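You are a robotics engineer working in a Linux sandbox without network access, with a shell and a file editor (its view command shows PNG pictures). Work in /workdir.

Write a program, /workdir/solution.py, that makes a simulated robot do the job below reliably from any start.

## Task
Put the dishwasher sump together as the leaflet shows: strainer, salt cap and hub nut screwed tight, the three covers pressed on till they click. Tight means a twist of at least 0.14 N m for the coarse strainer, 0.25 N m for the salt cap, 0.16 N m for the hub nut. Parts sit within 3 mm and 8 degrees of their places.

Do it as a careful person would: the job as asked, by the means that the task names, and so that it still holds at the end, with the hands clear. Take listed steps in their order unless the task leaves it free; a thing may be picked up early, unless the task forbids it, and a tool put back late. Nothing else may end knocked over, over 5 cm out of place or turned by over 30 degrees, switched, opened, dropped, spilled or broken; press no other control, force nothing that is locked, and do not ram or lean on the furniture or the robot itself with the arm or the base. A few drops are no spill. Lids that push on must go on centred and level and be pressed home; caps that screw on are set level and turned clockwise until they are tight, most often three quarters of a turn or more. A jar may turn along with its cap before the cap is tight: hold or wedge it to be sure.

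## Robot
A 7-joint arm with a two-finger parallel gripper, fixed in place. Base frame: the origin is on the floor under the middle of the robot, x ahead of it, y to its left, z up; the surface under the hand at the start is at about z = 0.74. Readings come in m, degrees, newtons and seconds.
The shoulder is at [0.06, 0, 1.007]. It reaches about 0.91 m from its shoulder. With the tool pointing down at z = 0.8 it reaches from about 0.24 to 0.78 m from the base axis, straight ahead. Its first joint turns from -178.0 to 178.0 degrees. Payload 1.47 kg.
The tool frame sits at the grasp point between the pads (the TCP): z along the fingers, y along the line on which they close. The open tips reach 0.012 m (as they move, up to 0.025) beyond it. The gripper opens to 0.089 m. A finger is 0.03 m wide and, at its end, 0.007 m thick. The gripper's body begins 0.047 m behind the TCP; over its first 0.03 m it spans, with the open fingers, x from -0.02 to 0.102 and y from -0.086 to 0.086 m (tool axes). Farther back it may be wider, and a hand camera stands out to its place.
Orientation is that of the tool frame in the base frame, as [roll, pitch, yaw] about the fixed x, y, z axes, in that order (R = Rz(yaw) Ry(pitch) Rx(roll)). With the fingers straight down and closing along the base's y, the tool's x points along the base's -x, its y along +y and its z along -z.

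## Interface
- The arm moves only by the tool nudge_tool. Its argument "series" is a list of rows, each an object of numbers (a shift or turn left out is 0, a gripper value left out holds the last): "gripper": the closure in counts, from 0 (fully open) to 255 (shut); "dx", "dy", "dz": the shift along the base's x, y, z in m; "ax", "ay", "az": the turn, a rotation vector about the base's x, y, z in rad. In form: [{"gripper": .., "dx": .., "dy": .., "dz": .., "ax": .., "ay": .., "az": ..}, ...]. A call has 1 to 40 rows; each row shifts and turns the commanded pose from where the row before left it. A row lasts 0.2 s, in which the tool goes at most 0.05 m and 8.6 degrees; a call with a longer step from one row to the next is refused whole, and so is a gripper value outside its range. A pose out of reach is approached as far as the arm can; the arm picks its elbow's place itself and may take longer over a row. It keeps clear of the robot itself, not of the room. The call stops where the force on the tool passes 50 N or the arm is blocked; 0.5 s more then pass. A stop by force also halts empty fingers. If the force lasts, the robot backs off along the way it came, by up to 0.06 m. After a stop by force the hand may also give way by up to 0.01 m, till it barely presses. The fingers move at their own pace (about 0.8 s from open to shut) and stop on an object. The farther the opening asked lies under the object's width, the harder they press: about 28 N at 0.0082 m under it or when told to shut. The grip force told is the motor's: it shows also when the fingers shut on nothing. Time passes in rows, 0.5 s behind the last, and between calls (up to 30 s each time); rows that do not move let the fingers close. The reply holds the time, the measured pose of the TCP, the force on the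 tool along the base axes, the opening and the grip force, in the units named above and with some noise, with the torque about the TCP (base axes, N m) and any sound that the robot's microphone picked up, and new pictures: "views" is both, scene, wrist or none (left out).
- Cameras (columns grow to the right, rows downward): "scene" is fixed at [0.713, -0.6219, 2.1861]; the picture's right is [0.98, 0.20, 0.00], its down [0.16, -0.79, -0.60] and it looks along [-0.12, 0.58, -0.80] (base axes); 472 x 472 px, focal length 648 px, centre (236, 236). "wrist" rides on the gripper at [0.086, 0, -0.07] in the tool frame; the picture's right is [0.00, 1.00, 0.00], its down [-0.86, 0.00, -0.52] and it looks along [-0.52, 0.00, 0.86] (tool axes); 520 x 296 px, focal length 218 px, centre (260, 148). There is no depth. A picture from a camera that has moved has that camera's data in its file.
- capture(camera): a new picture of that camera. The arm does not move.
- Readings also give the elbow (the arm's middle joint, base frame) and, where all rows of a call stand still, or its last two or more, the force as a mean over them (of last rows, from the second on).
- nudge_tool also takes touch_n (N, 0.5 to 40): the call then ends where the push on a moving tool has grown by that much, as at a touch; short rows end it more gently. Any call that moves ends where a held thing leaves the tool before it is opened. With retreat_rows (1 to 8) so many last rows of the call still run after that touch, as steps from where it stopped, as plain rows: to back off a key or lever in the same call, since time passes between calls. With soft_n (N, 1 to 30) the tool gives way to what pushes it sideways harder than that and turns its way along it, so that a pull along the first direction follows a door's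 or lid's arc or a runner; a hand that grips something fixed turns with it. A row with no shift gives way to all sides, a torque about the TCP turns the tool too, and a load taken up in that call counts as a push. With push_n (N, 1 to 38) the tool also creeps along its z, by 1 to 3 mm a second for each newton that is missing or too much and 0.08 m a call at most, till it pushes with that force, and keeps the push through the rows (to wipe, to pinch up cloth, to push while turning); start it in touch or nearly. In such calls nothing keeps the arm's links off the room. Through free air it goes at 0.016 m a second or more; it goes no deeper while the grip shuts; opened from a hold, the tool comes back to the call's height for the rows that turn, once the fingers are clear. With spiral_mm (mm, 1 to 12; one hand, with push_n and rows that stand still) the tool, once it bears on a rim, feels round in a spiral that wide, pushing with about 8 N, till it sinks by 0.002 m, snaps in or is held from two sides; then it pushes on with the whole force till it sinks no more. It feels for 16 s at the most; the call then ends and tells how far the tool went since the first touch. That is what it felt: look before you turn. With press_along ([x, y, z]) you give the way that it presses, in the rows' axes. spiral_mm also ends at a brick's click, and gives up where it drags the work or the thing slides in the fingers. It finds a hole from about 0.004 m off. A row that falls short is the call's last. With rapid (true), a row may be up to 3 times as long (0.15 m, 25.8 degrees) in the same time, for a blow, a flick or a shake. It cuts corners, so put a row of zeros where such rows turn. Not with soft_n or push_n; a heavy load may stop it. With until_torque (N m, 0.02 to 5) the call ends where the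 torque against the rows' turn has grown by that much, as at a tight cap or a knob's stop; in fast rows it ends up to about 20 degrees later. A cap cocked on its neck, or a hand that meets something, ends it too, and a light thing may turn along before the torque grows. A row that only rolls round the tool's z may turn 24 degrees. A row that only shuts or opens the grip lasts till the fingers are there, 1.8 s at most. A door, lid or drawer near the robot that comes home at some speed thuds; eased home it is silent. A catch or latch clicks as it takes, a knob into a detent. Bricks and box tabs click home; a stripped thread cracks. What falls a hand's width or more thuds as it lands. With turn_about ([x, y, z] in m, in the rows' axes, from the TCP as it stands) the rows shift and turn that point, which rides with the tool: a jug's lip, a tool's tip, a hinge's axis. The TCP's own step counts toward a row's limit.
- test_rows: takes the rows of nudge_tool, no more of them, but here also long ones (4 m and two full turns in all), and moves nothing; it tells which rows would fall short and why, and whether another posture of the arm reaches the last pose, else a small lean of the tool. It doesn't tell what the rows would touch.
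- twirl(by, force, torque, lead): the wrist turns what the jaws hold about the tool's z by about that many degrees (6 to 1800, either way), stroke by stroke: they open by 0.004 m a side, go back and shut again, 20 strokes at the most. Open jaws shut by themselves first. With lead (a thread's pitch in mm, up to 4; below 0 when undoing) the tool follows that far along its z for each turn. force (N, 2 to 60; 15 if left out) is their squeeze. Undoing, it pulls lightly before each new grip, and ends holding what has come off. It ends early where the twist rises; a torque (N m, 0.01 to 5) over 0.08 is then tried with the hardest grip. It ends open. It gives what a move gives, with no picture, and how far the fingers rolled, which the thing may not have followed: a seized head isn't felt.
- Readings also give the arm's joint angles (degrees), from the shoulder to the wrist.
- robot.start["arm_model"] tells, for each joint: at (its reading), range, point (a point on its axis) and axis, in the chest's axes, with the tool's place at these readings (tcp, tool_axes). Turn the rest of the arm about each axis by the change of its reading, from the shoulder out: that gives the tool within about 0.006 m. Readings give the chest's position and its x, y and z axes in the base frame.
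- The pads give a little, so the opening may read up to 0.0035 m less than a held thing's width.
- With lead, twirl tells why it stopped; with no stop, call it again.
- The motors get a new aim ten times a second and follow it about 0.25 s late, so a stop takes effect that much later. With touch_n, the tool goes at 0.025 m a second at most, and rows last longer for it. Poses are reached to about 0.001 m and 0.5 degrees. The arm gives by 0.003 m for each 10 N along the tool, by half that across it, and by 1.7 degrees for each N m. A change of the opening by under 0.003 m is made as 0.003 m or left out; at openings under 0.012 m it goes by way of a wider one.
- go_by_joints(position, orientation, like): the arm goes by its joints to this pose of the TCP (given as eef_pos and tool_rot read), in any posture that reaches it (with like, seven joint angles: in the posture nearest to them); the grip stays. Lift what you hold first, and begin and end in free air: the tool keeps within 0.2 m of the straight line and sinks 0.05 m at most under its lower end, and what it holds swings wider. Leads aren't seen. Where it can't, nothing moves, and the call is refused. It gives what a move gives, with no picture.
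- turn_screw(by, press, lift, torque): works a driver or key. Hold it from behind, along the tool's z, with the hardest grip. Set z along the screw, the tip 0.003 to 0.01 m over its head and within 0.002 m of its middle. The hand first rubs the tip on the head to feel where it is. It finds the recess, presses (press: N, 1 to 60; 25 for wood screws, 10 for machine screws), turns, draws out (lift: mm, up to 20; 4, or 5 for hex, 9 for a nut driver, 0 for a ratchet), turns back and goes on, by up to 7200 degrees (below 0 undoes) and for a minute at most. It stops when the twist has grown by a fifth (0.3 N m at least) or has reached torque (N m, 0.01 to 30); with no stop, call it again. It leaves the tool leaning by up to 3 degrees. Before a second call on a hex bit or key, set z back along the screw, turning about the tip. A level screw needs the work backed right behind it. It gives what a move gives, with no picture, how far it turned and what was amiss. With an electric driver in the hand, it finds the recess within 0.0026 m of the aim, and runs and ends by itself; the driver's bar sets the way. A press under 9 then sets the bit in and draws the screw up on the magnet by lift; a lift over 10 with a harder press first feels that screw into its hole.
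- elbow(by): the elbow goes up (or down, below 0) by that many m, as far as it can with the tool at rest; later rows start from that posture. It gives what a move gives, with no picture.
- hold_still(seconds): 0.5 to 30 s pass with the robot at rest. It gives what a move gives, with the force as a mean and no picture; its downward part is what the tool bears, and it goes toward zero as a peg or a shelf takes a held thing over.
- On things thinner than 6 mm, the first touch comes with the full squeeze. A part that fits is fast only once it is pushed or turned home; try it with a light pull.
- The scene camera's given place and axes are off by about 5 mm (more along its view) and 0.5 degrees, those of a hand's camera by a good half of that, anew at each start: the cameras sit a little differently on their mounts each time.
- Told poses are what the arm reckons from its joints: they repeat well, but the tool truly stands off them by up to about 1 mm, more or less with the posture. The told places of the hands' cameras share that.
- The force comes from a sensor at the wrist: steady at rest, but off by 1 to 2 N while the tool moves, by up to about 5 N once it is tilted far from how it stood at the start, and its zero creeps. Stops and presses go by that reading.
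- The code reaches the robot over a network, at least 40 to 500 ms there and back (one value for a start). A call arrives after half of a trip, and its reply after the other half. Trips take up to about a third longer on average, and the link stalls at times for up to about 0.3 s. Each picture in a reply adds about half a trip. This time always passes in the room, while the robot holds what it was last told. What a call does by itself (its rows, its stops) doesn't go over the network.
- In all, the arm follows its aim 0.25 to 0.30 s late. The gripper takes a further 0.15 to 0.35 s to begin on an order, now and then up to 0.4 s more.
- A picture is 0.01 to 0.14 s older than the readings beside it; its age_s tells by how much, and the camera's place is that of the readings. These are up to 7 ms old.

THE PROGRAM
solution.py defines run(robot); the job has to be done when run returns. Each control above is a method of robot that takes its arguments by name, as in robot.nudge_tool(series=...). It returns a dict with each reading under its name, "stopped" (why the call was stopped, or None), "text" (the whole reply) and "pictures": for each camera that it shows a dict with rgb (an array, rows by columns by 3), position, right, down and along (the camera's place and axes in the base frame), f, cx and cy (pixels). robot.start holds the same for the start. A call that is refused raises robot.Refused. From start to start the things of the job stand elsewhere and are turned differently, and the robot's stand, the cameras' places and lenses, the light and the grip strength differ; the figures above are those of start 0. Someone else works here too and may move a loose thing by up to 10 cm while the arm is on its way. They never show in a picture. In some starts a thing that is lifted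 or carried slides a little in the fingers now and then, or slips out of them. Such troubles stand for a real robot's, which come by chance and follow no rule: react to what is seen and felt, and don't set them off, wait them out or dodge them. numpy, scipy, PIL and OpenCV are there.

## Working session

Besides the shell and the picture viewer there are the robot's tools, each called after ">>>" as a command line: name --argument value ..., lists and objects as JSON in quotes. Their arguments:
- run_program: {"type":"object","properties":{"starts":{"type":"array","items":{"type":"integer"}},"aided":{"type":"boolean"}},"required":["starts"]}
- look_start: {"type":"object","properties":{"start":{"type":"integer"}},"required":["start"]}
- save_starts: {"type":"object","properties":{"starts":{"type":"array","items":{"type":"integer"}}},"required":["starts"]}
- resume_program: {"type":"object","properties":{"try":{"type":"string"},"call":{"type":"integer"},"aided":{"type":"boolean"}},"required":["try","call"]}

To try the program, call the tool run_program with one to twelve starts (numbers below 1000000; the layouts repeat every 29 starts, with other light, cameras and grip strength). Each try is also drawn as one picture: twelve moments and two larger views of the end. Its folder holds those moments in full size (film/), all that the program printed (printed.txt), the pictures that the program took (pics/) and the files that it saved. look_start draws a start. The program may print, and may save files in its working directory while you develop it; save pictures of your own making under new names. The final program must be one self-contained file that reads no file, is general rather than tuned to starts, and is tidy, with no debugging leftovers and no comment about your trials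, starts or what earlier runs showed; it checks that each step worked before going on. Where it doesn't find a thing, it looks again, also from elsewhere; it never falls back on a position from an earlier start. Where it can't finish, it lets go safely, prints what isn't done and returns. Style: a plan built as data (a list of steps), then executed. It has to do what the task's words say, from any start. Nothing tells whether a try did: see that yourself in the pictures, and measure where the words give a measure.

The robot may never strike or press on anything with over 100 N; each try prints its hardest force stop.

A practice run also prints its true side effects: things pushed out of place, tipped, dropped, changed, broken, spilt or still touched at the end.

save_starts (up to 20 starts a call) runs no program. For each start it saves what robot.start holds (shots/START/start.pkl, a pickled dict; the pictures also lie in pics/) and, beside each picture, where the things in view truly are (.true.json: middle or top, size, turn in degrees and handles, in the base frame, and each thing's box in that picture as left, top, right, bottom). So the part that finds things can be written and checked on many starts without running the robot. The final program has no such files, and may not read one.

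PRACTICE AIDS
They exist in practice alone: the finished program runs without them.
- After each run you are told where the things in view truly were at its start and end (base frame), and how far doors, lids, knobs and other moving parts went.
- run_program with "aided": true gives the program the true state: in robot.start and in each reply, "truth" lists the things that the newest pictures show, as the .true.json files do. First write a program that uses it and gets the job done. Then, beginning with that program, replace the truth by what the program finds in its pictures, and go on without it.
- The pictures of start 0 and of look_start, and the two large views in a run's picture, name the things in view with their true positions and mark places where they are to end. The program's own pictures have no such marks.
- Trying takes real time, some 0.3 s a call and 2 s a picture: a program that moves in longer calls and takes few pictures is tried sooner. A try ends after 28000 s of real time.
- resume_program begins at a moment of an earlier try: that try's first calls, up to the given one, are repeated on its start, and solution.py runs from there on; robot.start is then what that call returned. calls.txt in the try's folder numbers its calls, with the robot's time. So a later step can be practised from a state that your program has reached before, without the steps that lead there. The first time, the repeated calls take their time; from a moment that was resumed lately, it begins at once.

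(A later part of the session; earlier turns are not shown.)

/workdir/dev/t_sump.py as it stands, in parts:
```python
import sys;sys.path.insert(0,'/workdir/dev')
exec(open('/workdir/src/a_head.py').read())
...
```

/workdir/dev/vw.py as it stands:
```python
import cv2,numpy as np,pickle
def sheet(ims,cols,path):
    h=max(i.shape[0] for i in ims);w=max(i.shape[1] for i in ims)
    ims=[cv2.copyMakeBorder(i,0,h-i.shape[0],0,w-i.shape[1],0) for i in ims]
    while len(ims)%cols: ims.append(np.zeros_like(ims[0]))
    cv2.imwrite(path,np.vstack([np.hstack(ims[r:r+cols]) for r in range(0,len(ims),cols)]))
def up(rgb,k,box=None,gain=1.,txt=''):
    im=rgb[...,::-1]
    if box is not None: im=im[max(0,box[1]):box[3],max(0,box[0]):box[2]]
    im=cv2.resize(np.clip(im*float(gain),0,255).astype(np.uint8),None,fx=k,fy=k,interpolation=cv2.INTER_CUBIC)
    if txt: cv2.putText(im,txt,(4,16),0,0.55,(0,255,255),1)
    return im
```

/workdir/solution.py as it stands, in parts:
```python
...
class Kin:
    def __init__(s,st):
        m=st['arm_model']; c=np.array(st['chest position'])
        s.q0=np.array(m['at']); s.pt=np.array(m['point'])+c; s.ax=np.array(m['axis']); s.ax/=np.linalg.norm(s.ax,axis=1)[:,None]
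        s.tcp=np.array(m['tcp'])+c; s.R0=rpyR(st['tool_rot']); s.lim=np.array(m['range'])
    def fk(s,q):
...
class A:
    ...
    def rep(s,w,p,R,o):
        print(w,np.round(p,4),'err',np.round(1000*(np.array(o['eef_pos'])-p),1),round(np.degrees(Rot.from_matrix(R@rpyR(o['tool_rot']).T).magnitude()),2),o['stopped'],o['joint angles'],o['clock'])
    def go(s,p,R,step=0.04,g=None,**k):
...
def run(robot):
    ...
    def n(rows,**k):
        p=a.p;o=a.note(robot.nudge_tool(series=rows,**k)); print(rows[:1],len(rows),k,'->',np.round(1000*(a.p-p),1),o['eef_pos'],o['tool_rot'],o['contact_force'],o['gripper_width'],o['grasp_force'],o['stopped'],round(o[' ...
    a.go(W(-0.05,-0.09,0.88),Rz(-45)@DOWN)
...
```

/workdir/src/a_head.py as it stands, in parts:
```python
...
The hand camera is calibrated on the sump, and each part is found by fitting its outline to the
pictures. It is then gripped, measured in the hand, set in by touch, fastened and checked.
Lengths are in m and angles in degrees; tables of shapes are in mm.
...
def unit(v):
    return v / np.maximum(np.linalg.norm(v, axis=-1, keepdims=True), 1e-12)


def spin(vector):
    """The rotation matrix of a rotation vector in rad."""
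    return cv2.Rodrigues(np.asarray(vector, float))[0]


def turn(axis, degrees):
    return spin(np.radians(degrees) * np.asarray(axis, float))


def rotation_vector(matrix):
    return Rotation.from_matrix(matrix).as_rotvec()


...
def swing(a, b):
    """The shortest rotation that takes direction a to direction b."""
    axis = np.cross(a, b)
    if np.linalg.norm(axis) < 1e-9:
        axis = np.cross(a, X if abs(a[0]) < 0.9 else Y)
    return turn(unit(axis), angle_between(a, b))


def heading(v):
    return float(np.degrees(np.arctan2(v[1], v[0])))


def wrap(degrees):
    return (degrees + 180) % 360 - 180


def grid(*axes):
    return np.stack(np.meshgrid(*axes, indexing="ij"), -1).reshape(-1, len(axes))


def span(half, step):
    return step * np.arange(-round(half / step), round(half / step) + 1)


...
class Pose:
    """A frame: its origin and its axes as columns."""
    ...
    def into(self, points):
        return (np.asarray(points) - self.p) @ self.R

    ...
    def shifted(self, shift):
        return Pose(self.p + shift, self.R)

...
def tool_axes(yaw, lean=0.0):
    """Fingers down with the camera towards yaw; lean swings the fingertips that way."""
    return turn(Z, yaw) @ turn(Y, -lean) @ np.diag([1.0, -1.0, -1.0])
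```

```bash
cd /workdir
cat > src/b_shapes.py <<'E'

# ------------------------------------------------------------------ shapes
# A shape gives, in its own frame, its distance to points and the edges that an eye sees of it:
# rows of point, tangent, weight and polarity (1: brighter inside a ring, -1: outside, 0: unknown).

def edge_rows(points, tangents, weight=1.0, polarity=0.0):
    n = len(points)
    return np.column_stack([points, np.broadcast_to(tangents, (n, 3)), np.full(n, weight), np.full(n, polarity)])


def ring_edges(radius, z, weight=1.0, polarity=0.0, centre=(0, 0), pitch=2.5 * MM):
    a = np.linspace(0, 2 * np.pi, max(12, int(2 * np.pi * radius / pitch)), endpoint=False)
    c, s, zero = np.cos(a), np.sin(a), np.zeros_like(a)
    points = np.column_stack([centre[0] + radius * c, centre[1] + radius * s, zero + z])
    return edge_rows(points, np.column_stack([-s, c, zero]), weight, polarity)


def line_edges(a, b, weight=1.0, polarity=0.0, pitch=2.5 * MM):
    a, b = np.asarray(a, float), np.asarray(b, float)
    n = max(1, int(np.linalg.norm(b - a) / pitch))
    return edge_rows(a + (np.arange(n)[:, None] + 0.5) / n * (b - a), unit(b - a), weight, polarity)


def outline_edges(corners, weight=1.0, polarity=0.0, pitch=2.5 * MM):
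    return np.vstack([line_edges(a, b, weight, polarity, pitch) for a, b in zip(corners, np.roll(corners, -1, 0))])


def rectangle(half_x, half_y, z):
    return np.array([[-half_x, -half_y, z], [half_x, -half_y, z], [half_x, half_y, z], [-half_x, half_y, z]])


def box_distance(points, low, high):
    d = np.maximum(np.asarray(low) - points, points - np.asarray(high))
    return np.linalg.norm(np.maximum(d, 0), axis=-1) + np.minimum(d.max(-1), 0)


class Lathe:
    """A body of revolution about z. Its profile runs from the foot, round the outside, to the top."""
    CELL, PAD = 0.25 * MM, 40 * MM

    def __init__(self, profile, rings=(), see_through=False):
        self.profile = np.array(profile, float) * MM
        self.radius, self.height = self.profile.max(0)
        self.see_through = see_through
        self.middle = Z * self.height / 2
        self.rings = np.vstack([ring_edges(r * MM, z * MM, *more) for r, z, *more in rings] or [np.zeros((0, 8))])
        size = np.array([self.height + 2 * self.PAD, 2 * (self.radius + self.PAD)]) / self.CELL
        solid = np.zeros(size.astype(int), np.uint8)
        for side in (1, -1):
            corners = (self.profile * [side, 1] + [self.radius + self.PAD, self.PAD]) / self.CELL
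            cv2.fillPoly(solid, [corners.round().astype(np.int32)], 1)
        self.field = (cv2.distanceTransform(1 - solid, cv2.DIST_L2, 5) - cv2.distanceTransform(solid, cv2.DIST_L2, 5)) * self.CELL

    def distance(self, points):
        row = (points[..., 2] + self.PAD) / self.CELL + 0.5
        column = (np.hypot(points[..., 0], points[..., 1]) + self.radius + self.PAD) / self.CELL + 0.5
        return self.field[np.clip(row, 0, self.field.shape[0] - 1).astype(int), np.clip(column, 0, self.field.shape[1] - 1).astype(int)]

    def limbs(self, eye):
        """The lines along which the flanks turn away from the eye."""
        lines = [np.zeros((0, 8))]
        for (r0, z0), (r1, z1) in zip(self.profile, self.profile[1:]):
            if z1 - z0 < 5 * MM:
                continue
            cosine = (r0 + (r1 - r0) / (z1 - z0) * (eye[2] - z0)) / max(np.hypot(eye[0], eye[1]), 1e-9)
            if abs(cosine) < 1:
                for side in (1, -1):
                    a = np.arctan2(eye[1], eye[0]) + side * np.arccos(cosine)
                    out = np.array([np.cos(a), np.sin(a), 0])
                    lines.append(line_edges(r0 * out + z0 * Z, r1 * out + z1 * Z))
        return np.vstack(lines)

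    def in_sight(self, points, eye):
        steps = np.arange(1.5, 60, 1.5)[:, None, None] * MM
        return self.distance(points + steps * unit(eye - points)).min(0) > -0.55 * MM

    def edges(self, eye):
        rows = np.vstack([self.rings, self.limbs(eye)])
        return rows if self.see_through else rows[self.in_sight(rows[:, :3], eye)]

    def hull(self):
        """Points on the outer rims."""
        return np.vstack([ring_edges(r, z, pitch=8 * MM)[:, :3] for r, z in self.profile if r > 0.45 * self.radius])


class Ball(Lathe):
    def __init__(self, radius):
        super().__init__([(radius * np.sin(a), radius * (1 - np.cos(a))) for a in np.linspace(0, np.pi, 13)])

    def edges(self, eye):
        away = np.linalg.norm(eye - self.middle)
        rows = ring_edges(self.radius * np.sqrt(1 - (self.radius / away) ** 2), self.radius ** 2 / away, pitch=1.5 * MM)
        R = swing(Z, unit(eye - self.middle))
        return np.column_stack([rows[:, :3] @ R.T + self.middle, rows[:, 3:6] @ R.T, rows[:, 6:]])


class Winged(Lathe):
    """A hub with two tapered wings along x; a wing is (root x, half width, tip x, half width, bottom, top)."""

    def __init__(self, profile, rings, wing):
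        super().__init__(profile, rings)
        self.wing = x0, w0, x1, w1, _, top = np.array(wing, float) * MM
        lines = [line_edges([i * x0, j * w0, top], [i * x1, j * w1, top], pitch=5 * MM) for i in (1, -1) for j in (1, -1)]
        for i in (1, -1):
            tip = ring_edges(w1, top, centre=(i * x1, 0))
            lines.append(tip[i * tip[:, 0] > x1])
        self.outline = np.vstack(lines)

    def distance(self, points):
        x0, w0, x1, w1, bottom, top = self.wing
        x = np.abs(points[..., 0])
        flat = np.hypot(x - np.clip(x, x0, x1), points[..., 1]) - np.interp(x, [x0, x1], [w0, w1])
        wing = np.maximum(flat, np.maximum(bottom - points[..., 2], points[..., 2] - top))
        return np.minimum(super().distance(points), np.maximum(wing, 0.6 * x0 - x))

    def edges(self, eye):
        return np.vstack([super().edges(eye), self.outline])

    def hull(self):
        rim = self.outline[::2, :3]
        return np.vstack([super().hull(), rim, rim - Z * (self.wing[5] - self.wing[4])])


class Board:
    HALF, THICK = (0.12, 0.14), 0.012

    def distance(self, points):
        return box_distance(points, [-self.HALF[0], -self.HALF[1], -0.02], [*self.HALF, self.THICK])

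    def edges(self, eye):
        return outline_edges(rectangle(*self.HALF, self.THICK), pitch=10 * MM)


class Leaflet:
    """A card that leans back on its stand; the origin is in the middle of its lower edge."""
    HALF, DEPTH, HEIGHT, LEAN = 0.21, 0.193, 0.265, 28.0

    def distance(self, points):
        face = turn(X, -self.LEAN) @ -Y
        return np.maximum(box_distance(points, [-self.HALF, 0, 0], [self.HALF, self.DEPTH, self.HEIGHT]), points @ face)

    def edges(self, eye):
        top = np.array([0, np.tan(np.radians(self.LEAN)), 1]) * self.HEIGHT
        corners = np.array([-self.HALF * X, self.HALF * X, self.HALF * X + top, -self.HALF * X + top])
        return outline_edges(corners, polarity=1, pitch=10 * MM)


class Sump:
    """The plate with its collars and its tower; the origin is on the table under its middle."""
    HALF, PLATE = (0.15, 0.105), 0.038
    SEATS = {"filter": (-100, -50), "pump": (0, -58), "salt": (100, -50), "valve": (-100, 60), "float": (100, 60), "tower": (0, 35)}
    COLLARS = {"filter": (28.5, 26, 13), "pump": (23.8, 21.5, 6), "salt": (21.5, 18.7, 15.2), "valve": (13.2, 10.7, 8), "float": (21.9, 19.7, 6)}
    PINS = {"pump": 21, "float": 30}
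    TOWER = [(0, 0), (20, 0), (15, 63.5), (8, 63.5), (8, 88), (6, 94), (5, 104), (0, 104)]

    def __init__(self):
        self.covered = set()
        self.posts = [(name, Lathe([(i, 0), (o, 0), (o, h), (i, h)])) for name, (o, i, h) in self.COLLARS.items()]
        self.posts += [(name, Lathe([(0, 0), (3, 0), (3, h), (0, h)])) for name, h in self.PINS.items()]
        self.posts.append(("tower", Lathe(self.TOWER)))

    def seat(self, name):
        return np.array([*self.SEATS[name], 0]) * MM + Z * self.PLATE

    def distance(self, points):
        d = box_distance(points, [-self.HALF[0], -self.HALF[1], 0], [*self.HALF, self.PLATE])
        for name, post in self.posts:
            d = np.minimum(d, post.distance(points - self.seat(name)))
        return d

    def edges(self, eye):
        rows = [np.zeros((0, 8))]
        for name, (outer, inner, height) in self.COLLARS.items():
            if name not in self.covered:
                x, y, z = self.seat(name) + Z * height * MM
                rows += [ring_edges(outer * MM, z, 1, 1, (x, y), 4 * MM), ring_edges(inner * MM, z, 1, -1, (x, y), 4 * MM)]
        return np.vstack(rows)

E
cat > src/d_vision.py <<'E'

# ------------------------------------------------------------------ pictures

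def tip_reach(opening):
    """How far the fingertips stand beyond the TCP: they swing on links 55 mm long."""
    return np.sqrt(0.055 ** 2 - (opening / 2 - 0.009) ** 2) - 0.030


def finger_blocks(opening):
    """The corners of four convex blocks that hold the fingers and their links, in the tool frame."""
    tip, blocks = tip_reach(opening), []
    for side in (1, -1):
        for rows in (((0, 0, 8, 15.5), (-42, 0, 17, 15.5)), ((-38, 0, 18, 16), (-60, -14, 32, 17), (-85, -20, 40, 17))):
            blocks.append(np.array([[i * half * MM, side * (opening / 2 + y * MM), tip + z * MM]
                                    for z, inner, outer, half in rows for y in (inner, outer) for i in (1, -1)]))
    return blocks


@dataclass
class Optics:
    """What is learnt about a camera: its true seat in its told frame, and its white balance."""
    seat: Pose = field(default_factory=lambda: Pose(np.zeros(3)))
    gains: np.ndarray = field(default_factory=lambda: np.ones(3))


class View:
    """A picture with its camera."""

    def __init__(self, picture, optics, tool=None, opening=None):
        self.optics, self.tool = optics, tool
        self.told = Pose(np.array(picture["position"], float), np.column_stack([picture[k] for k in ("right", "down", "along")]))
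        self.f, self.centre = picture["f"], np.array([picture["cx"], picture["cy"]]) - 0.5
        self.rgb = cv2.GaussianBlur(np.asarray(picture["rgb"], np.float32), (0, 0), 0.6)
        self.log = np.log(self.rgb + 20)
        self.open = np.zeros(self.rgb.shape[:2], np.uint8)
        self.open[3:-3, 3:-3] = 1
        self.grains = {}
        if tool is not None:
            for block in finger_blocks(opening):
                self.cover(tool.out(block))

    @property
    def camera(self):
        return self.told @ self.optics.seat

    def pixels(self, local):
        return local[..., :2] / np.maximum(local[..., 2:], 0.01) * self.f + self.centre

    def project(self, points):
        return self.pixels(self.camera.into(points))

    def cover(self, points):
        """Rules out the part of the picture that the convex hull of these points hides."""
        hull = cv2.convexHull(self.project(points).round().astype(np.int32))
        cv2.fillConvexPoly(self.open, hull, 0)
        cv2.polylines(self.open, [hull], True, 0, 7)

    def look_up(self, image, uv):
        column = np.clip(uv[..., 0] + 0.5, 0, image.shape[1] - 1).astype(np.intp)
        return image[np.clip(uv[..., 1] + 0.5, 0, image.shape[0] - 1).astype(np.intp), column]

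    def shows(self, points):
        return self.look_up(self.open, self.project(points)) > 0

    def grain(self, blur):
        """Per pixel: cosine and sine of twice the edge's direction, times how distinct the edge is; and 1 if in sight."""
        if blur not in self.grains:
            soft = cv2.GaussianBlur(self.log, (0, 0), 0.6)
            gy, gx = np.gradient(soft, axis=(0, 1))
            power = (gx * gx + gy * gy).mean(2) + 0.012 ** 2
            maps = np.dstack([(gx * gx - gy * gy).mean(2) / power, (2 * gx * gy).mean(2) / power, np.ones_like(power)])
            self.grains[blur] = cv2.GaussianBlur(maps, (0, 0), blur) if blur else maps
        return self.grains[blur] * self.open[..., None]

    def trace(self, shape, pose):
        """The shape's edges here: points in the camera's frame, normals in the picture, weights and polarities."""
        camera = self.camera
        rows = shape.edges(pose.into(camera.p))
        local = camera.into(pose.out(rows[:, :3]))
        along = self.pixels(local + 1e-4 * rows[:, 3:6] @ (camera.R.T @ pose.R).T) - self.pixels(local)
        return local, unit(along[:, ::-1] * [-1, 1]), rows[:, 6], rows[:, 7]

    def nearest_edges(self, uv, normals, polarity, reach):
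        """For each point, the distance along its normal to the likeliest edge, and that edge's contrast."""
        t = span(reach + 1, 0.5)
        at = (uv[:, None] + t[:, None] * normals[:, None]).astype(np.float32)
        line = cv2.remap(self.rgb, at[..., 0], at[..., 1], cv2.INTER_CUBIC, borderMode=cv2.BORDER_REPLICATE)
        change, t = line[:, 2:] - line[:, :-2], t[1:-1]
        slope = np.where(polarity[:, None] == 0, np.sqrt((change ** 2).mean(2)), -polarity[:, None] * change.mean(2))
        before, here, after = slope[:, :-2], slope[:, 1:-1], slope[:, 2:]
        contrast = np.where((here >= before) & (here > after), np.maximum(here, 0), 0) / (line.mean((1, 2))[:, None] + 20)
        best = np.argmax(np.sqrt(contrast) * np.exp(-(t[1:-1] / reach) ** 2), 1)
        pick = np.arange(len(uv)), best
        finer = 0.5 * (before[pick] - after[pick]) / np.minimum(before[pick] - 2 * here[pick] + after[pick], -1e-6)
        return t[1:-1][best] + 0.5 * np.clip(finer, -1, 1), contrast[pick]


def match(views, shape, pose, shifts, blur=0, stride=1):
    """How well the shape's edges show in the views (up to 1), for each shift of its pose."""
    total, seen, whole = np.zeros(len(shifts)), np.zeros(len(shifts)), 1e-9
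    for view in views:
        local, normals, weight, _ = (a[::stride] for a in view.trace(shape, pose))
        nx, ny = normals.T
        moved = local.astype(np.float32) + (shifts @ view.camera.R).astype(np.float32)[:, None]
        found = view.look_up(view.grain(blur), view.pixels(moved))
        total += found[..., 0] @ (weight * (nx * nx - ny * ny)) + found[..., 1] @ (weight * 2 * nx * ny)
        seen += found[..., 2] @ weight
        whole = max(whole, weight.sum())
    return total / np.maximum(seen, 0.8 * whole)


def search(views, shape, poses, shifts, blur=0, stride=1):
    """The best shift of each pose, as (match, pose), the best first."""
    found = []
    for pose in poses:
        score = match(views, shape, pose, shifts, blur, stride)
        found.append((float(score.max()), pose.shifted(shifts[score.argmax()])))
    return sorted(found, key=lambda item: -item[0])


def edge_equations(view, shape, pose, pivot, reach):
    """Offsets to the picture's edges in pixels, their weights, and how they change as the shape
    shifts and turns about the pivot (base axes) or the camera does (its own axes)."""
    local, normals, weight, polarity = view.trace(shape, pose)
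    keep = view.look_up(view.open, view.pixels(local)) > 0
    if not keep.any():
        return np.zeros(0), np.zeros(0), np.zeros((0, 12))
    local, normals, weight, polarity = local[keep], normals[keep], weight[keep], polarity[keep]
    offset, contrast = view.nearest_edges(view.pixels(local), normals, polarity, reach)
    slope = view.f / local[:, 2:] * np.column_stack([normals, -(normals * local[:, :2]).sum(1) / local[:, 2]])
    camera = view.camera
    pull = slope @ camera.R.T
    rows = np.hstack([pull, np.cross(camera.out(local) - pivot, pull), -slope, -np.cross(local, slope)])
    return offset, weight * contrast ** 2 / (contrast ** 2 + 0.025 ** 2), rows


def fit(views, shape, start, leeway, axes=np.eye(3), reaches=(4, 3, 2, 2, 1.5, 1.5), optics=None):
    """Moves the shape from its start onto the pictures' edges. The leeway is how far it may be off, in
    mm along and degrees about the given axes. With optics, the camera's seat is fitted as well."""
    sigma = np.concatenate([np.multiply(leeway[:3], MM), np.radians(leeway[3:]), [3 * MM] * 3, np.radians([0.4] * 3)])
    n = 12 if optics else 6
    frame = np.kron(np.eye(4), axes)
    frame[6:, 6:] = np.eye(6)
    middle = getattr(shape, "middle", np.zeros(3))
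    pose, state = start, np.zeros(12)
    if optics:
        state[6:] = np.concatenate([optics.seat.p, rotation_vector(optics.seat.R)])
    for reach in reaches:
        offset, weight, rows = (np.concatenate(a) for a in zip(*(edge_equations(v, shape, pose, pose.out(middle), reach) for v in views)))
        rows, step, stiffness = (rows @ frame)[:, :n], np.zeros(n), 1 / np.maximum(sigma[:n], 1e-7) ** 2
        for _ in range(4):
            w = weight / (1 + ((offset - rows @ step) / (0.3 * reach)) ** 2)
            step = np.linalg.solve((rows.T * w) @ rows + np.diag(stiffness), (rows.T * w) @ offset - stiffness * state[:n])
        state[:n] += step
        R = spin(axes @ state[3:6]) @ start.R
        pose = Pose(start.out(middle) + axes @ state[:3] - R @ middle, R)
        if optics:
            optics.seat = Pose(state[6:9].copy(), spin(state[9:]))
    return pose


def agreement(views, shape, pose):
    """The share of the shape's edges that lie on an edge in the views."""
    hits, seen, whole = 0.0, 0.0, 1e-9
    for view in views:
        local, normals, weight, polarity = view.trace(shape, pose)
        uv = view.pixels(local)
        if len(uv):
            offset, contrast = view.nearest_edges(uv, normals, polarity, 2)
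            grain = view.look_up(view.grain(0), uv + offset[:, None] * normals)
            nx, ny = normals.T
            aligned = grain[:, 0] * (nx * nx - ny * ny) + grain[:, 1] * 2 * nx * ny
            hits += weight @ (np.exp(-(offset / 1.1) ** 2) * (contrast > 0) * np.clip(1.3 * aligned, 0, 1))
            seen += weight @ grain[:, 2]
            whole = max(whole, weight.sum())
    return hits / max(seen, 0.5 * whole)

E
cat > src/e_arm.py <<'E'

# ------------------------------------------------------------------ the arm

class Arm:
    """The robot's controls, in terms of poses of the tool."""
    FULL = 0.0888
    EYE = np.array([0.087, 0, -0.071])
    GAZE = unit(np.array([-0.517, 0, 0.856]))
    ROLL = 150

    def __init__(self, robot):
        self.robot, self.optics, self.sounds = robot, Optics(), ""
        self.note(robot.start)
        self.aim, self.asked = self.pose, self.opening
        model = robot.start["arm_model"]
        points = np.array(model["point"]) + robot.start["chest position"]
        self.shoulder, elbow, wrist, flange = points[[1, 3, 5, 6]]
        self.stretch = np.linalg.norm(elbow - self.shoulder) + np.linalg.norm(wrist - elbow)
        behind = self.pose.into(wrist)
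        self.wrist_back, self.wrist_side = -behind[2], np.hypot(behind[0], behind[1])

    def note(self, reply):
        self.reply = reply
        self.pose = Pose(np.array(reply["eef_pos"], float), Rotation.from_euler("xyz", reply["tool_rot"], degrees=True).as_matrix())
        self.force = np.array(reply.get("mean force", reply["contact_force"]), float)
        self.opening, self.grip, self.stopped = reply["gripper_width"], reply["grasp_force"], reply["stopped"]
        return reply

    def view(self, camera="wrist"):
        """The picture that came with the last reply, or else a new one."""
        picture = self.reply.get("pictures", {}).get(camera) or self.robot.capture(camera=camera)["pictures"][camera]
        return View(picture, self.optics, self.pose, self.opening) if camera == "wrist" else View(picture, Optics())

    def bearing(self, point):
        return heading(point - self.shoulder)

    def slack(self, p, z):
        """How much farther the arm could stretch with the TCP at p and the fingers along z; below 0 is out of reach."""
        out = unit((p - self.wrist_back * z - self.shoulder) * [1, 1, 0])
        side = unit(out - (out * z).sum(-1, keepdims=True) * z)
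        wrist = p - self.wrist_back * z - self.wrist_side * side - self.shoulder
        return np.minimum(self.stretch - 0.005 - np.linalg.norm(wrist, axis=-1), np.hypot(wrist[..., 0], wrist[..., 1]) - 0.14)

    def within_reach(self, pose):
        """The pose, drawn in or pushed out till the arm reaches it with ease."""
        out = unit((pose.p - self.shoulder) * [1, 1, 0])
        shifts = span(0.25, 0.005)
        fine = self.slack(pose.p + shifts[:, None] * out, pose.axis) > 0.004
        return pose.shifted(out * shifts[np.argmin(np.where(fine, np.abs(shifts), 1 + np.abs(shifts)))])

    def split(self, pose):
        """The tool's lean from upright as a rotation vector, and the last joint's roll."""
        lean = swing(-Z, pose.axis)
        return rotation_vector(lean), wrap(self.bearing(pose.p - self.wrist_back * pose.axis) - heading(lean.T @ pose.R[:, 0]))

    def join(self, p, lean, roll):
        lean = spin(lean)
        return Pose(p, lean @ tool_axes(self.bearing(p + self.wrist_back * lean[:, 2]) - roll))

    def straight(self, start, end, step=0.045):
        turned = rotation_vector(end.R @ start.R.T)
        n = int(max(1, np.ceil(np.linalg.norm(end.p - start.p) / step), np.ceil(np.degrees(np.linalg.norm(turned)) / 7.5)))
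        return [Pose(start.p + (end.p - start.p) * k / n, spin(turned * k / n) @ start.R) for k in range(1, n + 1)]

    def across(self, start, end):
        """Poses from start to end that keep the last joint off its stops and the tool within reach."""
        (lean0, roll0), (lean1, roll1) = self.split(start), self.split(end)
        n = int(max(1, np.linalg.norm(end.p - start.p) / 0.035, abs(roll1 - roll0) / 6, np.degrees(np.linalg.norm(lean1 - lean0)) / 6))
        between = [self.join(start.p + (end.p - start.p) * t, lean0 + (lean1 - lean0) * t, roll0 + (roll1 - roll0) * t) for t in np.arange(1, n) / n]
        return [self.within_reach(pose) for pose in between] + [end]

    def route(self, goal, height):
        """Up to the height, across and down to the goal."""
        start = self.aim
        over = [self.within_reach(pose.shifted(Z * (height - pose.p[2]))) if pose.p[2] < height else pose for pose in (start, goal)]
        rise = [[self.within_reach(pose.shifted(Z * dz)) for dz in np.arange(0.04, height - pose.p[2], 0.04)] for pose in (start, goal)]
        return rise[0] + [over[0]] + self.across(*over) + rise[1][::-1] + [goal]

    def send(self, rows, goal, **options):
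        self.note(self.robot.nudge_tool(series=rows, **options))
        pressed = self.pose.axis * max(0.0, -self.force @ self.pose.axis) * 0.0003
        settled = self.pose.shifted(pressed)
        strayed = np.linalg.norm(settled.p - goal.p) > 2.5 * MM or np.degrees(np.linalg.norm(rotation_vector(goal.R @ settled.R.T))) > 2
        self.aim = settled if strayed or self.stopped or "push_n" in options else goal

    def follow(self, poses, opening=None, step=0.045, look=False, **options):
        """Goes through the poses, and tells whether it got to the last one."""
        path = [self.aim]
        for pose in poses:
            path += self.straight(path[-1], pose, step)
        rows = [dict(zip(("dx", "dy", "dz", "ax", "ay", "az"), map(float, [*(b.p - a.p), *rotation_vector(b.R @ a.R.T)]))) for a, b in zip(path, path[1:])]
        if opening is not None:
            rows[0]["gripper"] = self.counts(opening)
        for first in range(0, len(rows), 38):
            batch, last = rows[first:first + 38], first + 38 >= len(rows)
            if last and look:
                self.send(batch + [{}, {}], path[-1], views="wrist", **options)
            else:
                self.send(batch + [{}, {}] * last, path[first + len(batch)], **options)
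            if self.aim is not path[first + len(batch)]:
                return False
        return True

    def counts(self, opening):
        self.asked = opening
        return int(np.clip(round((0.0893 - opening) / 0.000352), 0, 255))

    def fingers(self, opening):
        self.send([{"gripper": self.counts(opening)}, {}, {}], self.aim)

    def unwind(self):
        """Brings the arm into its plain posture, elbow up, with the tool where it is."""
        joints = self.reply["joint angles"]
        pose = self.aim
        plain = [self.bearing(pose.p), 15, 0, 100, 0, 70, self.split(pose)[1]]
        if abs(joints[2]) > 25 or abs(joints[6] - plain[6]) > 45:
            angles = Rotation.from_matrix(pose.R).as_euler("xyz", degrees=True)
            try:
                self.note(self.robot.go_by_joints(position=pose.p.tolist(), orientation=angles.tolist(), like=plain))
            except self.robot.Refused:
                return
            self.aim = self.pose if self.stopped else pose

    def gazing(self, point, distance, yaw, lean=0.0, raised=0.0):
        """The pose from which the hand camera sees the point at this distance, raised degrees above the picture's middle."""
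        R = tool_axes(yaw, lean)
        return Pose(point - R @ (self.EYE + distance * turn(Y, raised) @ self.GAZE), R)

E
cat > dev/build.py <<'E'
import sys,glob,os
os.chdir('/workdir')
src=''.join(open(f).read() for f in sorted(glob.glob('src/*.py')))
open('dev/lib.py','w').write(src)
for extra in sys.argv[1:]: src+='\n'+open(extra).read()
open('solution.py','w').write(src.rstrip('\n')+'\n')
compile(src,'solution.py','exec')
E
python dev/build.py; cat > dev/t1.py <<'E'
import sys;sys.path.insert(0,'/workdir/dev')
from lib import *
from vw import *
np.set_printoptions(suppress=True,precision=2,linewidth=160)
def mk(o,opt):
    return View(o['pictures']['wrist'],opt,Pose(np.array(o['eef_pos']),Rotation.from_euler('xyz',o['tool_rot'],degrees=True).as_matrix()),o['gripper_width'])
def draw(v,items,k=3,box=None,gain=1.3,txt='',mask=False):
    rgb=v.rgb*v.optics.gains
    if mask: rgb=rgb+60*(1-v.open[...,None])*np.array([1,0,0])
    im=up(rgb,k,gain=gain)
    for sh,po,col in items:
        l,n,w,_=v.trace(sh,po)
        for p in v.pixels(l): cv2.circle(im,tuple(((p+.5)*k-.5).round().astype(int).clip(-9999,9999)),1 if k>=3 else 0,col,-1)
    if box is not None:
        c,h=box; c=np.clip(c,h,[520-h,296-h]).astype(int); im=im[int((c[1]-h)*k):int((c[1]+h)*k),int((c[0]-h)*k):int((c[0]+h)*k)].copy()
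    if txt: cv2.putText(im,txt,(4,14),0,0.45,(0,255,255),1)
    return im
E
cd dev; python - <<'E'
from t1 import *
import time
L=pickle.load(open('../runs/005_start14/log.pkl','rb'));opt=Optics();V=[mk(o,opt) for o in L]
S=Sump();t=time.time()
sh=np.c_[grid(span(.12,.005),span(.12,.005)),np.zeros(49*49)]
r=search([V[1]],S,[Pose(np.array([.55,.30,.74]),turn(Z,a)) for a in range(0,360,4)],sh,1.5,3)
print(time.time()-t,[(round(s,2),p.p,round(heading(p.R[:,0]))) for s,p in r[:8]])
p=r[0][1]
for vs in (V[1:2],V[1:4],V[:23]):
    p=fit(vs,S,p,(10,10,.3,0,0,5),optics=opt,reaches=(5,4,3,3,2,2,1.5,1.5))
    print(p.p*1000,heading(p.R[:,0]),opt.seat.p*1000,np.degrees(rotation_vector(opt.seat.R)),[round(agreement([v],S,p),2) for v in V[:8]])
G=pickle.load(open('../runs/006_start16/log.pkl','rb'))
sheet([draw(V[2],[(S,p,(0,255,0))],1.2,mask=True)]+[draw(mk(o,Optics()),[],1.2,mask=True) for o in G[:5]],3,'../v/a.png')
E
```

```text
1.4774551391601562 [(0.56, array([0.52, 0.36, 0.74]), -44), (0.52, array([0.52, 0.36, 0.74]), -48), (0.41, array([0.5 , 0.22, 0.74]), 128), (0.39, array([0.5 , 0.22, 0.74]), 132), (0.38, array([0.52, 0.36, 0.74]), -52), (0.37, array([0.59, 0.32, 0.74]), -32), (0.36, array([0.66, 0.28, 0.74]), -152), (0.35, array([0.65, 0.2 , 0.74]), -60)]
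[515.05 355.94 739.99] -44.99886284103178 [ 0.15  0.25 -1.07] [ 0.17 -0.09 -0.07] [np.float64(0.2), np.float64(0.7), np.float64(0.2), np.float64(0.27), np.float64(0.19), np.float64(0.26), np.float64(0.23), np.float64(0.25)]
[510.75 355.45 739.98] -45.075423150677146 [-2.64 -0.8  -1.91] [ 0.14 -0.33 -0.04] [np.float64(0.56), np.float64(0.67), np.float64(0.76), np.float64(0.75), np.float64(0.75), np.float64(0.61), np.float64(0.67), np.float64(0.65)]
[510.71 355.49 739.95] -44.99447736423055 [-2.29 -1.22 -1.97] [ 0.09 -0.43 -0.15] [np.float64(0.58), np.float64(0.67), np.float64(0.74), np.float64(0.73), np.float64(0.77), np.float64(0.68), np.float64(0.7), np.float64(0.66)]
```

View /workdir/v/a.png

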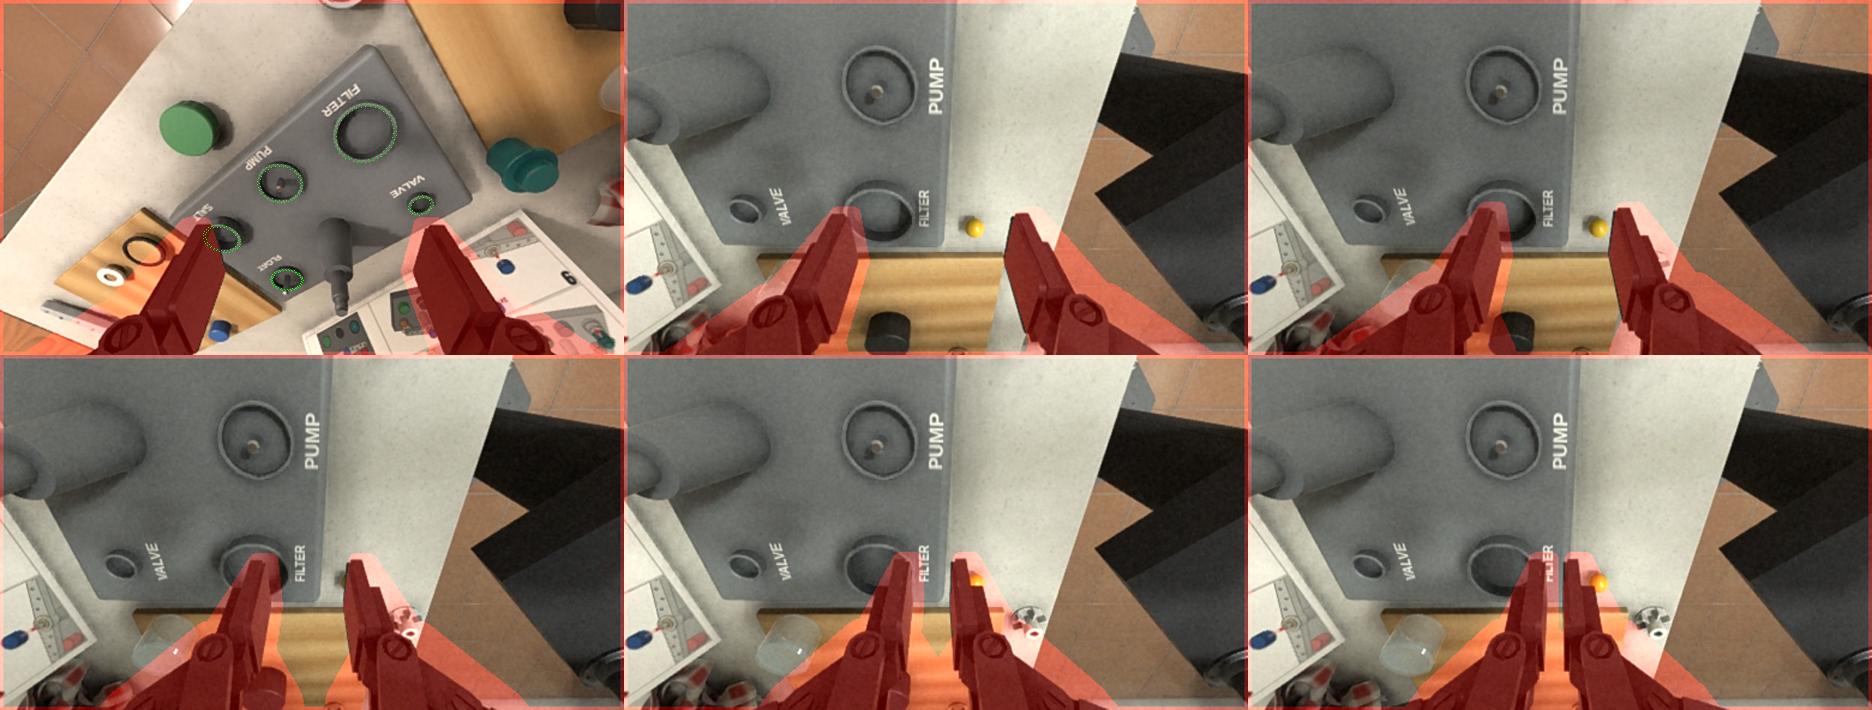

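```bash
cd /workdir; python - <<'E'
s=open('src/d_vision.py').read()
s=s.replace("for rows in (((0, 0, 8, 15.5), (-42, 0, 17, 15.5)), ((-38, 0, 18, 16), (-60, -14, 32, 17), (-85, -20, 40, 17))):","for rows in (((0, 0, 7, 15), (-14, 0, 10.5, 15), (-45, 0, 14, 15)), ((-42, 0, 16, 15), (-55, 0, 23, 16), (-85, -10, 30, 16))):")
open('src/d_vision.py','w').write(s)
E
cat > src/f_bench.py <<'E'

# ------------------------------------------------------------------ finding the sump

def flat_grid(half, step):
    return grid(span(half, step), span(half, step), [0.0])


def plate_guesses(view, shoulder):
    """Places where the scene picture shows a grey plate of the sump's size, the likeliest first."""
    step, size = 0.01, 181
    points = flat_grid(0.9, step).reshape(size, size, 3) + [shoulder[0], shoulder[1], TABLE + Sump.PLATE]
    light = view.rgb.mean(2) + 4
    tint = np.log(view.rgb + 4) - np.log(light)[..., None]
    colourful = np.linalg.norm(tint - np.median(tint[light > np.percentile(light, 60)], 0), axis=2)
    light /= np.percentile(light, 75)
    grey = np.interp(colourful, [0.23, 0.33], [1, 0]) * np.interp(light, [0.25, 0.35, 0.7, 0.85], [0, 1, 1, 0])
    grey, pale = (view.look_up(m * view.open, view.project(points)) for m in (grey, np.interp(light, [0.65, 0.85], [0, 1])))
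    score = np.zeros((size, size))
    for yaw in range(0, 180, 10):
        d = (np.abs(flat_grid(0.24, step) @ turn(Z, yaw))[:, :2] - Sump.HALF).max(1).reshape(49, 49)
        inside, around = (m / m.sum() for m in (d < 0, (d > 0.01) & (d < 0.05)))
        score = np.maximum(score, cv2.filter2D(grey, -1, inside - around) + 0.3 * cv2.filter2D(pale, -1, around))
    away = np.linalg.norm((points - shoulder)[..., :2], axis=2)
    score[(away < 0.35) | (away > 0.75)] = 0
    peaks = (score == ndimage.maximum_filter(score, 15)) & (score > 0.3)
    return points[peaks][np.argsort(-score[peaks])[:3]]


def sump_in(view, sump, near):
    """The sump's pose in a picture from above, or None."""
    poses = [Pose(np.array([near[0], near[1], TABLE]), turn(Z, yaw)) for yaw in range(0, 360, 4)]
    rough = search([view], sump, poses, flat_grid(0.15, 0.005), blur=1.5, stride=3)
    fits = [fit([view], sump, pose, (10, 10, 3, 0, 0, 4)) for _, pose in rough[:10]]
    best = max(fits, key=lambda pose: agreement([view], sump, pose))
    return best if agreement([view], sump, best) > 0.5 else None

E
cat > dev/rec.py <<'E'

import pickle as _pk, time as _tm
class _Rec:
    def __init__(s,r): s._r=r; s.start=r.start; s.Refused=r.Refused; s.log=[('start',{},r.start)]; s.tag=''
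    def __getattr__(s,n):
        f=getattr(s._r,n)
        def g(**k):
            o=f(**k); o['tag']=s.tag; s.log.append((n,k,o)); return o
        return g
E
cat > dev/collect.py <<'E'

def run(robot):
    robot=_Rec(robot)
    try: collect(robot)
    finally: _pk.dump(robot.log,open('log.pkl','wb'))
def collect(robot):
    np.set_printoptions(suppress=True,precision=2,linewidth=160)
    arm=Arm(robot); sump=Sump(); T={}
    def upd():
        for _,_,o in robot.log: T.update({t['name']:t for t in o.get('truth',[])})
    def go(pose,h=0.97,tag='',**k):
        robot.tag=tag
        ok=arm.follow(arm.route(pose,h),look=True,**k)
        if not ok: print('short',tag,arm.stopped,(arm.pose.p-pose.p)*1000,arm.reply['joint angles'])
        return arm.view()
    def above(p,d,lean=31): return arm.within_reach(arm.gazing(p,d,arm.bearing(p),lean))
    scene=arm.view('scene')
    q=arm.pose; arm.follow([q.shifted(Z*max(0,1.05-q.p[2]))],opening=0.004)
    lean,roll=arm.split(arm.aim); arm.aim=arm.join(arm.aim.p,lean,0); 
    a=Rotation.from_matrix(arm.aim.R).as_euler('xyz',degrees=True)
    arm.note(robot.go_by_joints(position=arm.aim.p.tolist(),orientation=a.tolist(),like=[arm.bearing(arm.aim.p),15,0,100,0,70,0]))
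    print(arm.reply['joint angles'])
    for g in plate_guesses(scene,arm.shoulder):
        v=go(above(g,0.32),tag='find'); p=sump_in(v,sump,g)
        print('guess',g,p is not None)
        if p is not None: break
    upd(); S=T['dishwasher sump']
    if p is None: p=Pose(np.array([*S['centre'][:2],TABLE]),turn(Z,S['yaw']))
    views=[v]; c=p.out([0,-0.01,0.04])
    for dy in (-115,115,0):
        views.append(go(arm.within_reach(arm.gazing(c,0.26,arm.bearing(c)+dy,8 if dy else 15,10)),h=0.95,tag='cal'))
        p=search(views[-1:],sump,[p],flat_grid(.012,.002),1)[0][1] if 0 else p
        p=fit(views,sump,p,(10,10,.3,0,0,5),optics=arm.optics,reaches=(6,5,4,3,3,2,2,1.5,1.5))
    print('sump',p.p*1000-np.array(S['centre'])*1000,heading(p.R[:,0])-S['yaw'],arm.optics.seat.p*1000,np.degrees(rotation_vector(arm.optics.seat.R)),[round(float(agreement([v],sump,p)),2) for v in views])
    for x,y in ((-.22,-.08),(-.45,-.10),(-.33,.08),(.22,-.08),(.44,-.08),(.33,.07)):
        go(above(p.out([x,y,0]),0.34),tag='survey')
    upd()
    parts=[t for n,t in T.items() if 'sump' not in n and 'board' not in n and 'towel' not in n]
    for t in sorted(parts,key=lambda t:arm.bearing(np.array(t['centre']))):
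        c=np.array(t['centre']); b=arm.bearing(c); far=np.linalg.norm((c-arm.shoulder)[:2])>0.7
        near_sump=sump.distance(p.into(c)[None])[0]<0.09
        q=arm.within_reach(arm.gazing(c,0.21,b,50 if far else 31))
        go(q,h=0.93 if near_sump or abs(arm.bearing(arm.aim.p)-b)>12 else 0.86,tag='a:'+t['name'],opening=0.088)
        roll=0 if far else (60 if p.into(c)[0]>0 else -60)
        for lean in range(0,50,5):
            R=turn(turn(Z,b)@Y,-lean)@tool_axes(b+roll); back=max(t['foot_top_z'][1]+0.035,0.81)-c[2]
            q=Pose(c-R[:,2]*back/np.cos(np.radians(lean))**.5,R)
            if arm.slack(q.p,q.axis)>0.004: break
        if p.into(c)[1]>0.15 and abs(p.into(c)[0])<0.26: q=q.shifted(Z*0.04-p.R[:,1]*0.03)
        go(q,h=0,tag='b:'+t['name']); arm.follow([arm.within_reach(q.shifted(Z*0.05))])
    print(arm.reply['joint angles'])
E
python dev/build.py dev/rec.py dev/collect.py
```

```text
(no output)
```

>>> run_program --starts '[12,18]' --aided true

```text
start 12: the program ran to its end; ended at 200 s after 55 calls; force stops 0; side effects: none; picture: runs/007_start12/film.png
truly, at the start (base frame, m): dishwasher sump middle [0.526, 0.358, 0.811], turned -44.0 degrees; valve ball middle [0.355, 0.508, 0.762], turned -27.0 degrees; pump impeller middle [0.238, 0.355, 0.752], turned 145.0 degrees; mesh filter middle [0.167, 0.69, 0.759], turned 106.0 degrees; flood float middle [0.144, 0.45, 0.751], turned -141.0 degrees; salt cap seal middle [0.61, 0.13, 0.763], turned -45.0 degrees; bearing ring middle [0.669, 0.072, 0.763], turned -45.0 degrees; spray arm middle [0.873, 0.067, 0.749], turned 48.0 degrees; thrust washer middle [0.736, 0.139, 0.762], turned -45.0 degrees; valve cap middle [0.219, 0.607, 0.766], turned -45.0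 degrees; pump cover middle [0.272, 0.554, 0.767], turned -45.0 degrees; coarse strainer middle [0.512, 0.651, 0.768], turned 28.0 degrees; float dome middle [0.274, 0.673, 0.772], turned -9.0 degrees; salt cap middle [0.626, -0.011, 0.751], turned 139.0 degrees; hub nut middle [0.46, 0.159, 0.75], turned 179.0 degrees
truly, at the end (base frame, m): dishwasher sump middle [0.526, 0.358, 0.811], turned -44.0 degrees; valve ball middle [0.355, 0.508, 0.762], turned -27.0 degrees; pump impeller middle [0.238, 0.355, 0.752], turned 145.0 degrees; mesh filter middle [0.167, 0.69, 0.759], turned 106.0 degrees; flood float middle [0.144, 0.45, 0.751], turned -141.0 degrees; spray arm middle [0.873, 0.067, 0.749], turned 48.0 degrees; valve cap middle [0.219, 0.607, 0.766], turned -45.0 degrees; pump cover middle [0.272, 0.554, 0.767], turned -45.0 degrees; coarse strainer middle [0.512, 0.651, 0.768], turned 28.0 degrees; float dome middle [0.274, 0.673, 0.772], turned -9.0 degrees; hub nut middle [0.46, 0.159, 0.75], turned 179.0 degrees; sump parts board middle [0.275, 0.551, 0.748], turned -45.0 degrees; dishtowel middle [0.404, 0.766, 0.768], its own corners [[0.359, 0.749, 0.741], [0.338, 0.814, 0.766], [0.327, 0.779, 0.768], [0.516, 0.71, 0.754]], 16% lying open
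[7.5, -28.6, 0.2, 129.9, 0.0, 78.8, 0.1]
guess [0.51 0.35 0.78] True
sump [  0.2   -1.72 -69.05] -0.7075226210626653 [2.3  2.1  1.28] [ 0.23 -0.11  0.15] [0.68, 0.79, 0.77, 0.77]
short a:float dome None [-1.08 -1.71  2.17] [-65.7, -33.9, 139.9, 110.2, 131.8, 11.2, -111.5]
[-79.6, -63.6, 132.8, 47.8, 41.2, 81.4, 45.5]

start 18: the program ran to its end; ended at 180 s after 55 calls; force stops 0; side effects: none; picture: runs/007_start18/film.png
truly, at the start (base frame, m): dishwasher sump middle [0.548, 0.338, 0.811], turned -45.0 degrees; valve ball middle [0.364, 0.414, 0.762], turned -11.0 degrees; pump impeller middle [0.375, 0.269, 0.752], turned 159.0 degrees; mesh filter middle [0.288, 0.693, 0.765], turned 104.0 degrees; flood float middle [0.13, 0.51, 0.758], turned -130.0 degrees; salt cap seal middle [0.63, 0.093, 0.763], turned -45.0 degrees; bearing ring middle [0.689, 0.034, 0.763], turned -45.0 degrees; spray arm middle [0.799, 0.003, 0.761], turned 47.0 degrees; thrust washer middle [0.756, 0.101, 0.762], turned -45.0 degrees; valve cap middle [0.265, 0.584, 0.766], turned -46.0 degrees; pump cover middle [0.317, 0.53, 0.767], turned -46.0 degrees; coarse strainer middle [0.353, 0.211, 0.763], turned -168.0 degrees; float dome middle [0.165, 0.446, 0.76], turned -146.0 degrees; salt cap middle [0.479, 0.142, 0.751], turned 22.0 degrees; hub nut middle [0.823, 0.203, 0.762], turned -28.0 degrees; sump parts board middle [0.321, 0.526, 0.748], turned -46.0 degrees
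truly, at the end (base frame, m): dishwasher sump middle [0.548, 0.338, 0.811], turned -45.0 degrees; valve ball middle [0.364, 0.414, 0.762], turned -11.0 degrees; pump impeller middle [0.375, 0.269, 0.752], turned 159.0 degrees; mesh filter middle [0.288, 0.693, 0.765], turned 104.0 degrees; flood float middle [0.13, 0.51, 0.758], turned -130.0 degrees; salt cap seal middle [0.63, 0.093, 0.763], turned -45.0 degrees; bearing ring middle [0.689, 0.034, 0.763], turned -45.0 degrees; spray arm middle [0.799, 0.003, 0.761], turned 47.0 degrees; thrust washer middle [0.756, 0.101, 0.762], turned -45.0 degrees; valve cap middle [0.265, 0.584, 0.766], turned -46.0 degrees; pump cover middle [0.317, 0.53, 0.767], turned -46.0 degrees; coarse strainer middle [0.353, 0.211, 0.763], turned -168.0 degrees; float dome middle [0.165, 0.446, 0.76], turned -146.0 degrees; salt cap middle [0.479, 0.142, 0.751], turned 22.0 degrees; hub nut middle [0.823, 0.203, 0.762], turned -28.0 degrees; sump parts board middle [0.321, 0.526, 0.748], turned -46.0 degrees
[47.7, -28.5, 1.9, 130.0, 0.9, 78.4, -1.0]
guess [0.57 0.29 0.78] True
short cal None [ 0.37 -1.08  0.81] [12.4, 29.6, 24.8, 81.5, -5.9, 74.7, -101.8]
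sump [ -0.64   1.88 -69.28] 0.2079359936296541 [ 1.15  0.58 -0.32] [ 0.02 -0.12  0.15] [0.73, 0.8, 0.77, 0.82]
[52.8, 18.0, 31.3, 114.6, -12.1, 50.5, 68.4]
```

```bash
cd /workdir; ls runs
```

```text
003_start2
004_start2
005_start14
006_start16
007_start12
007_start18
```

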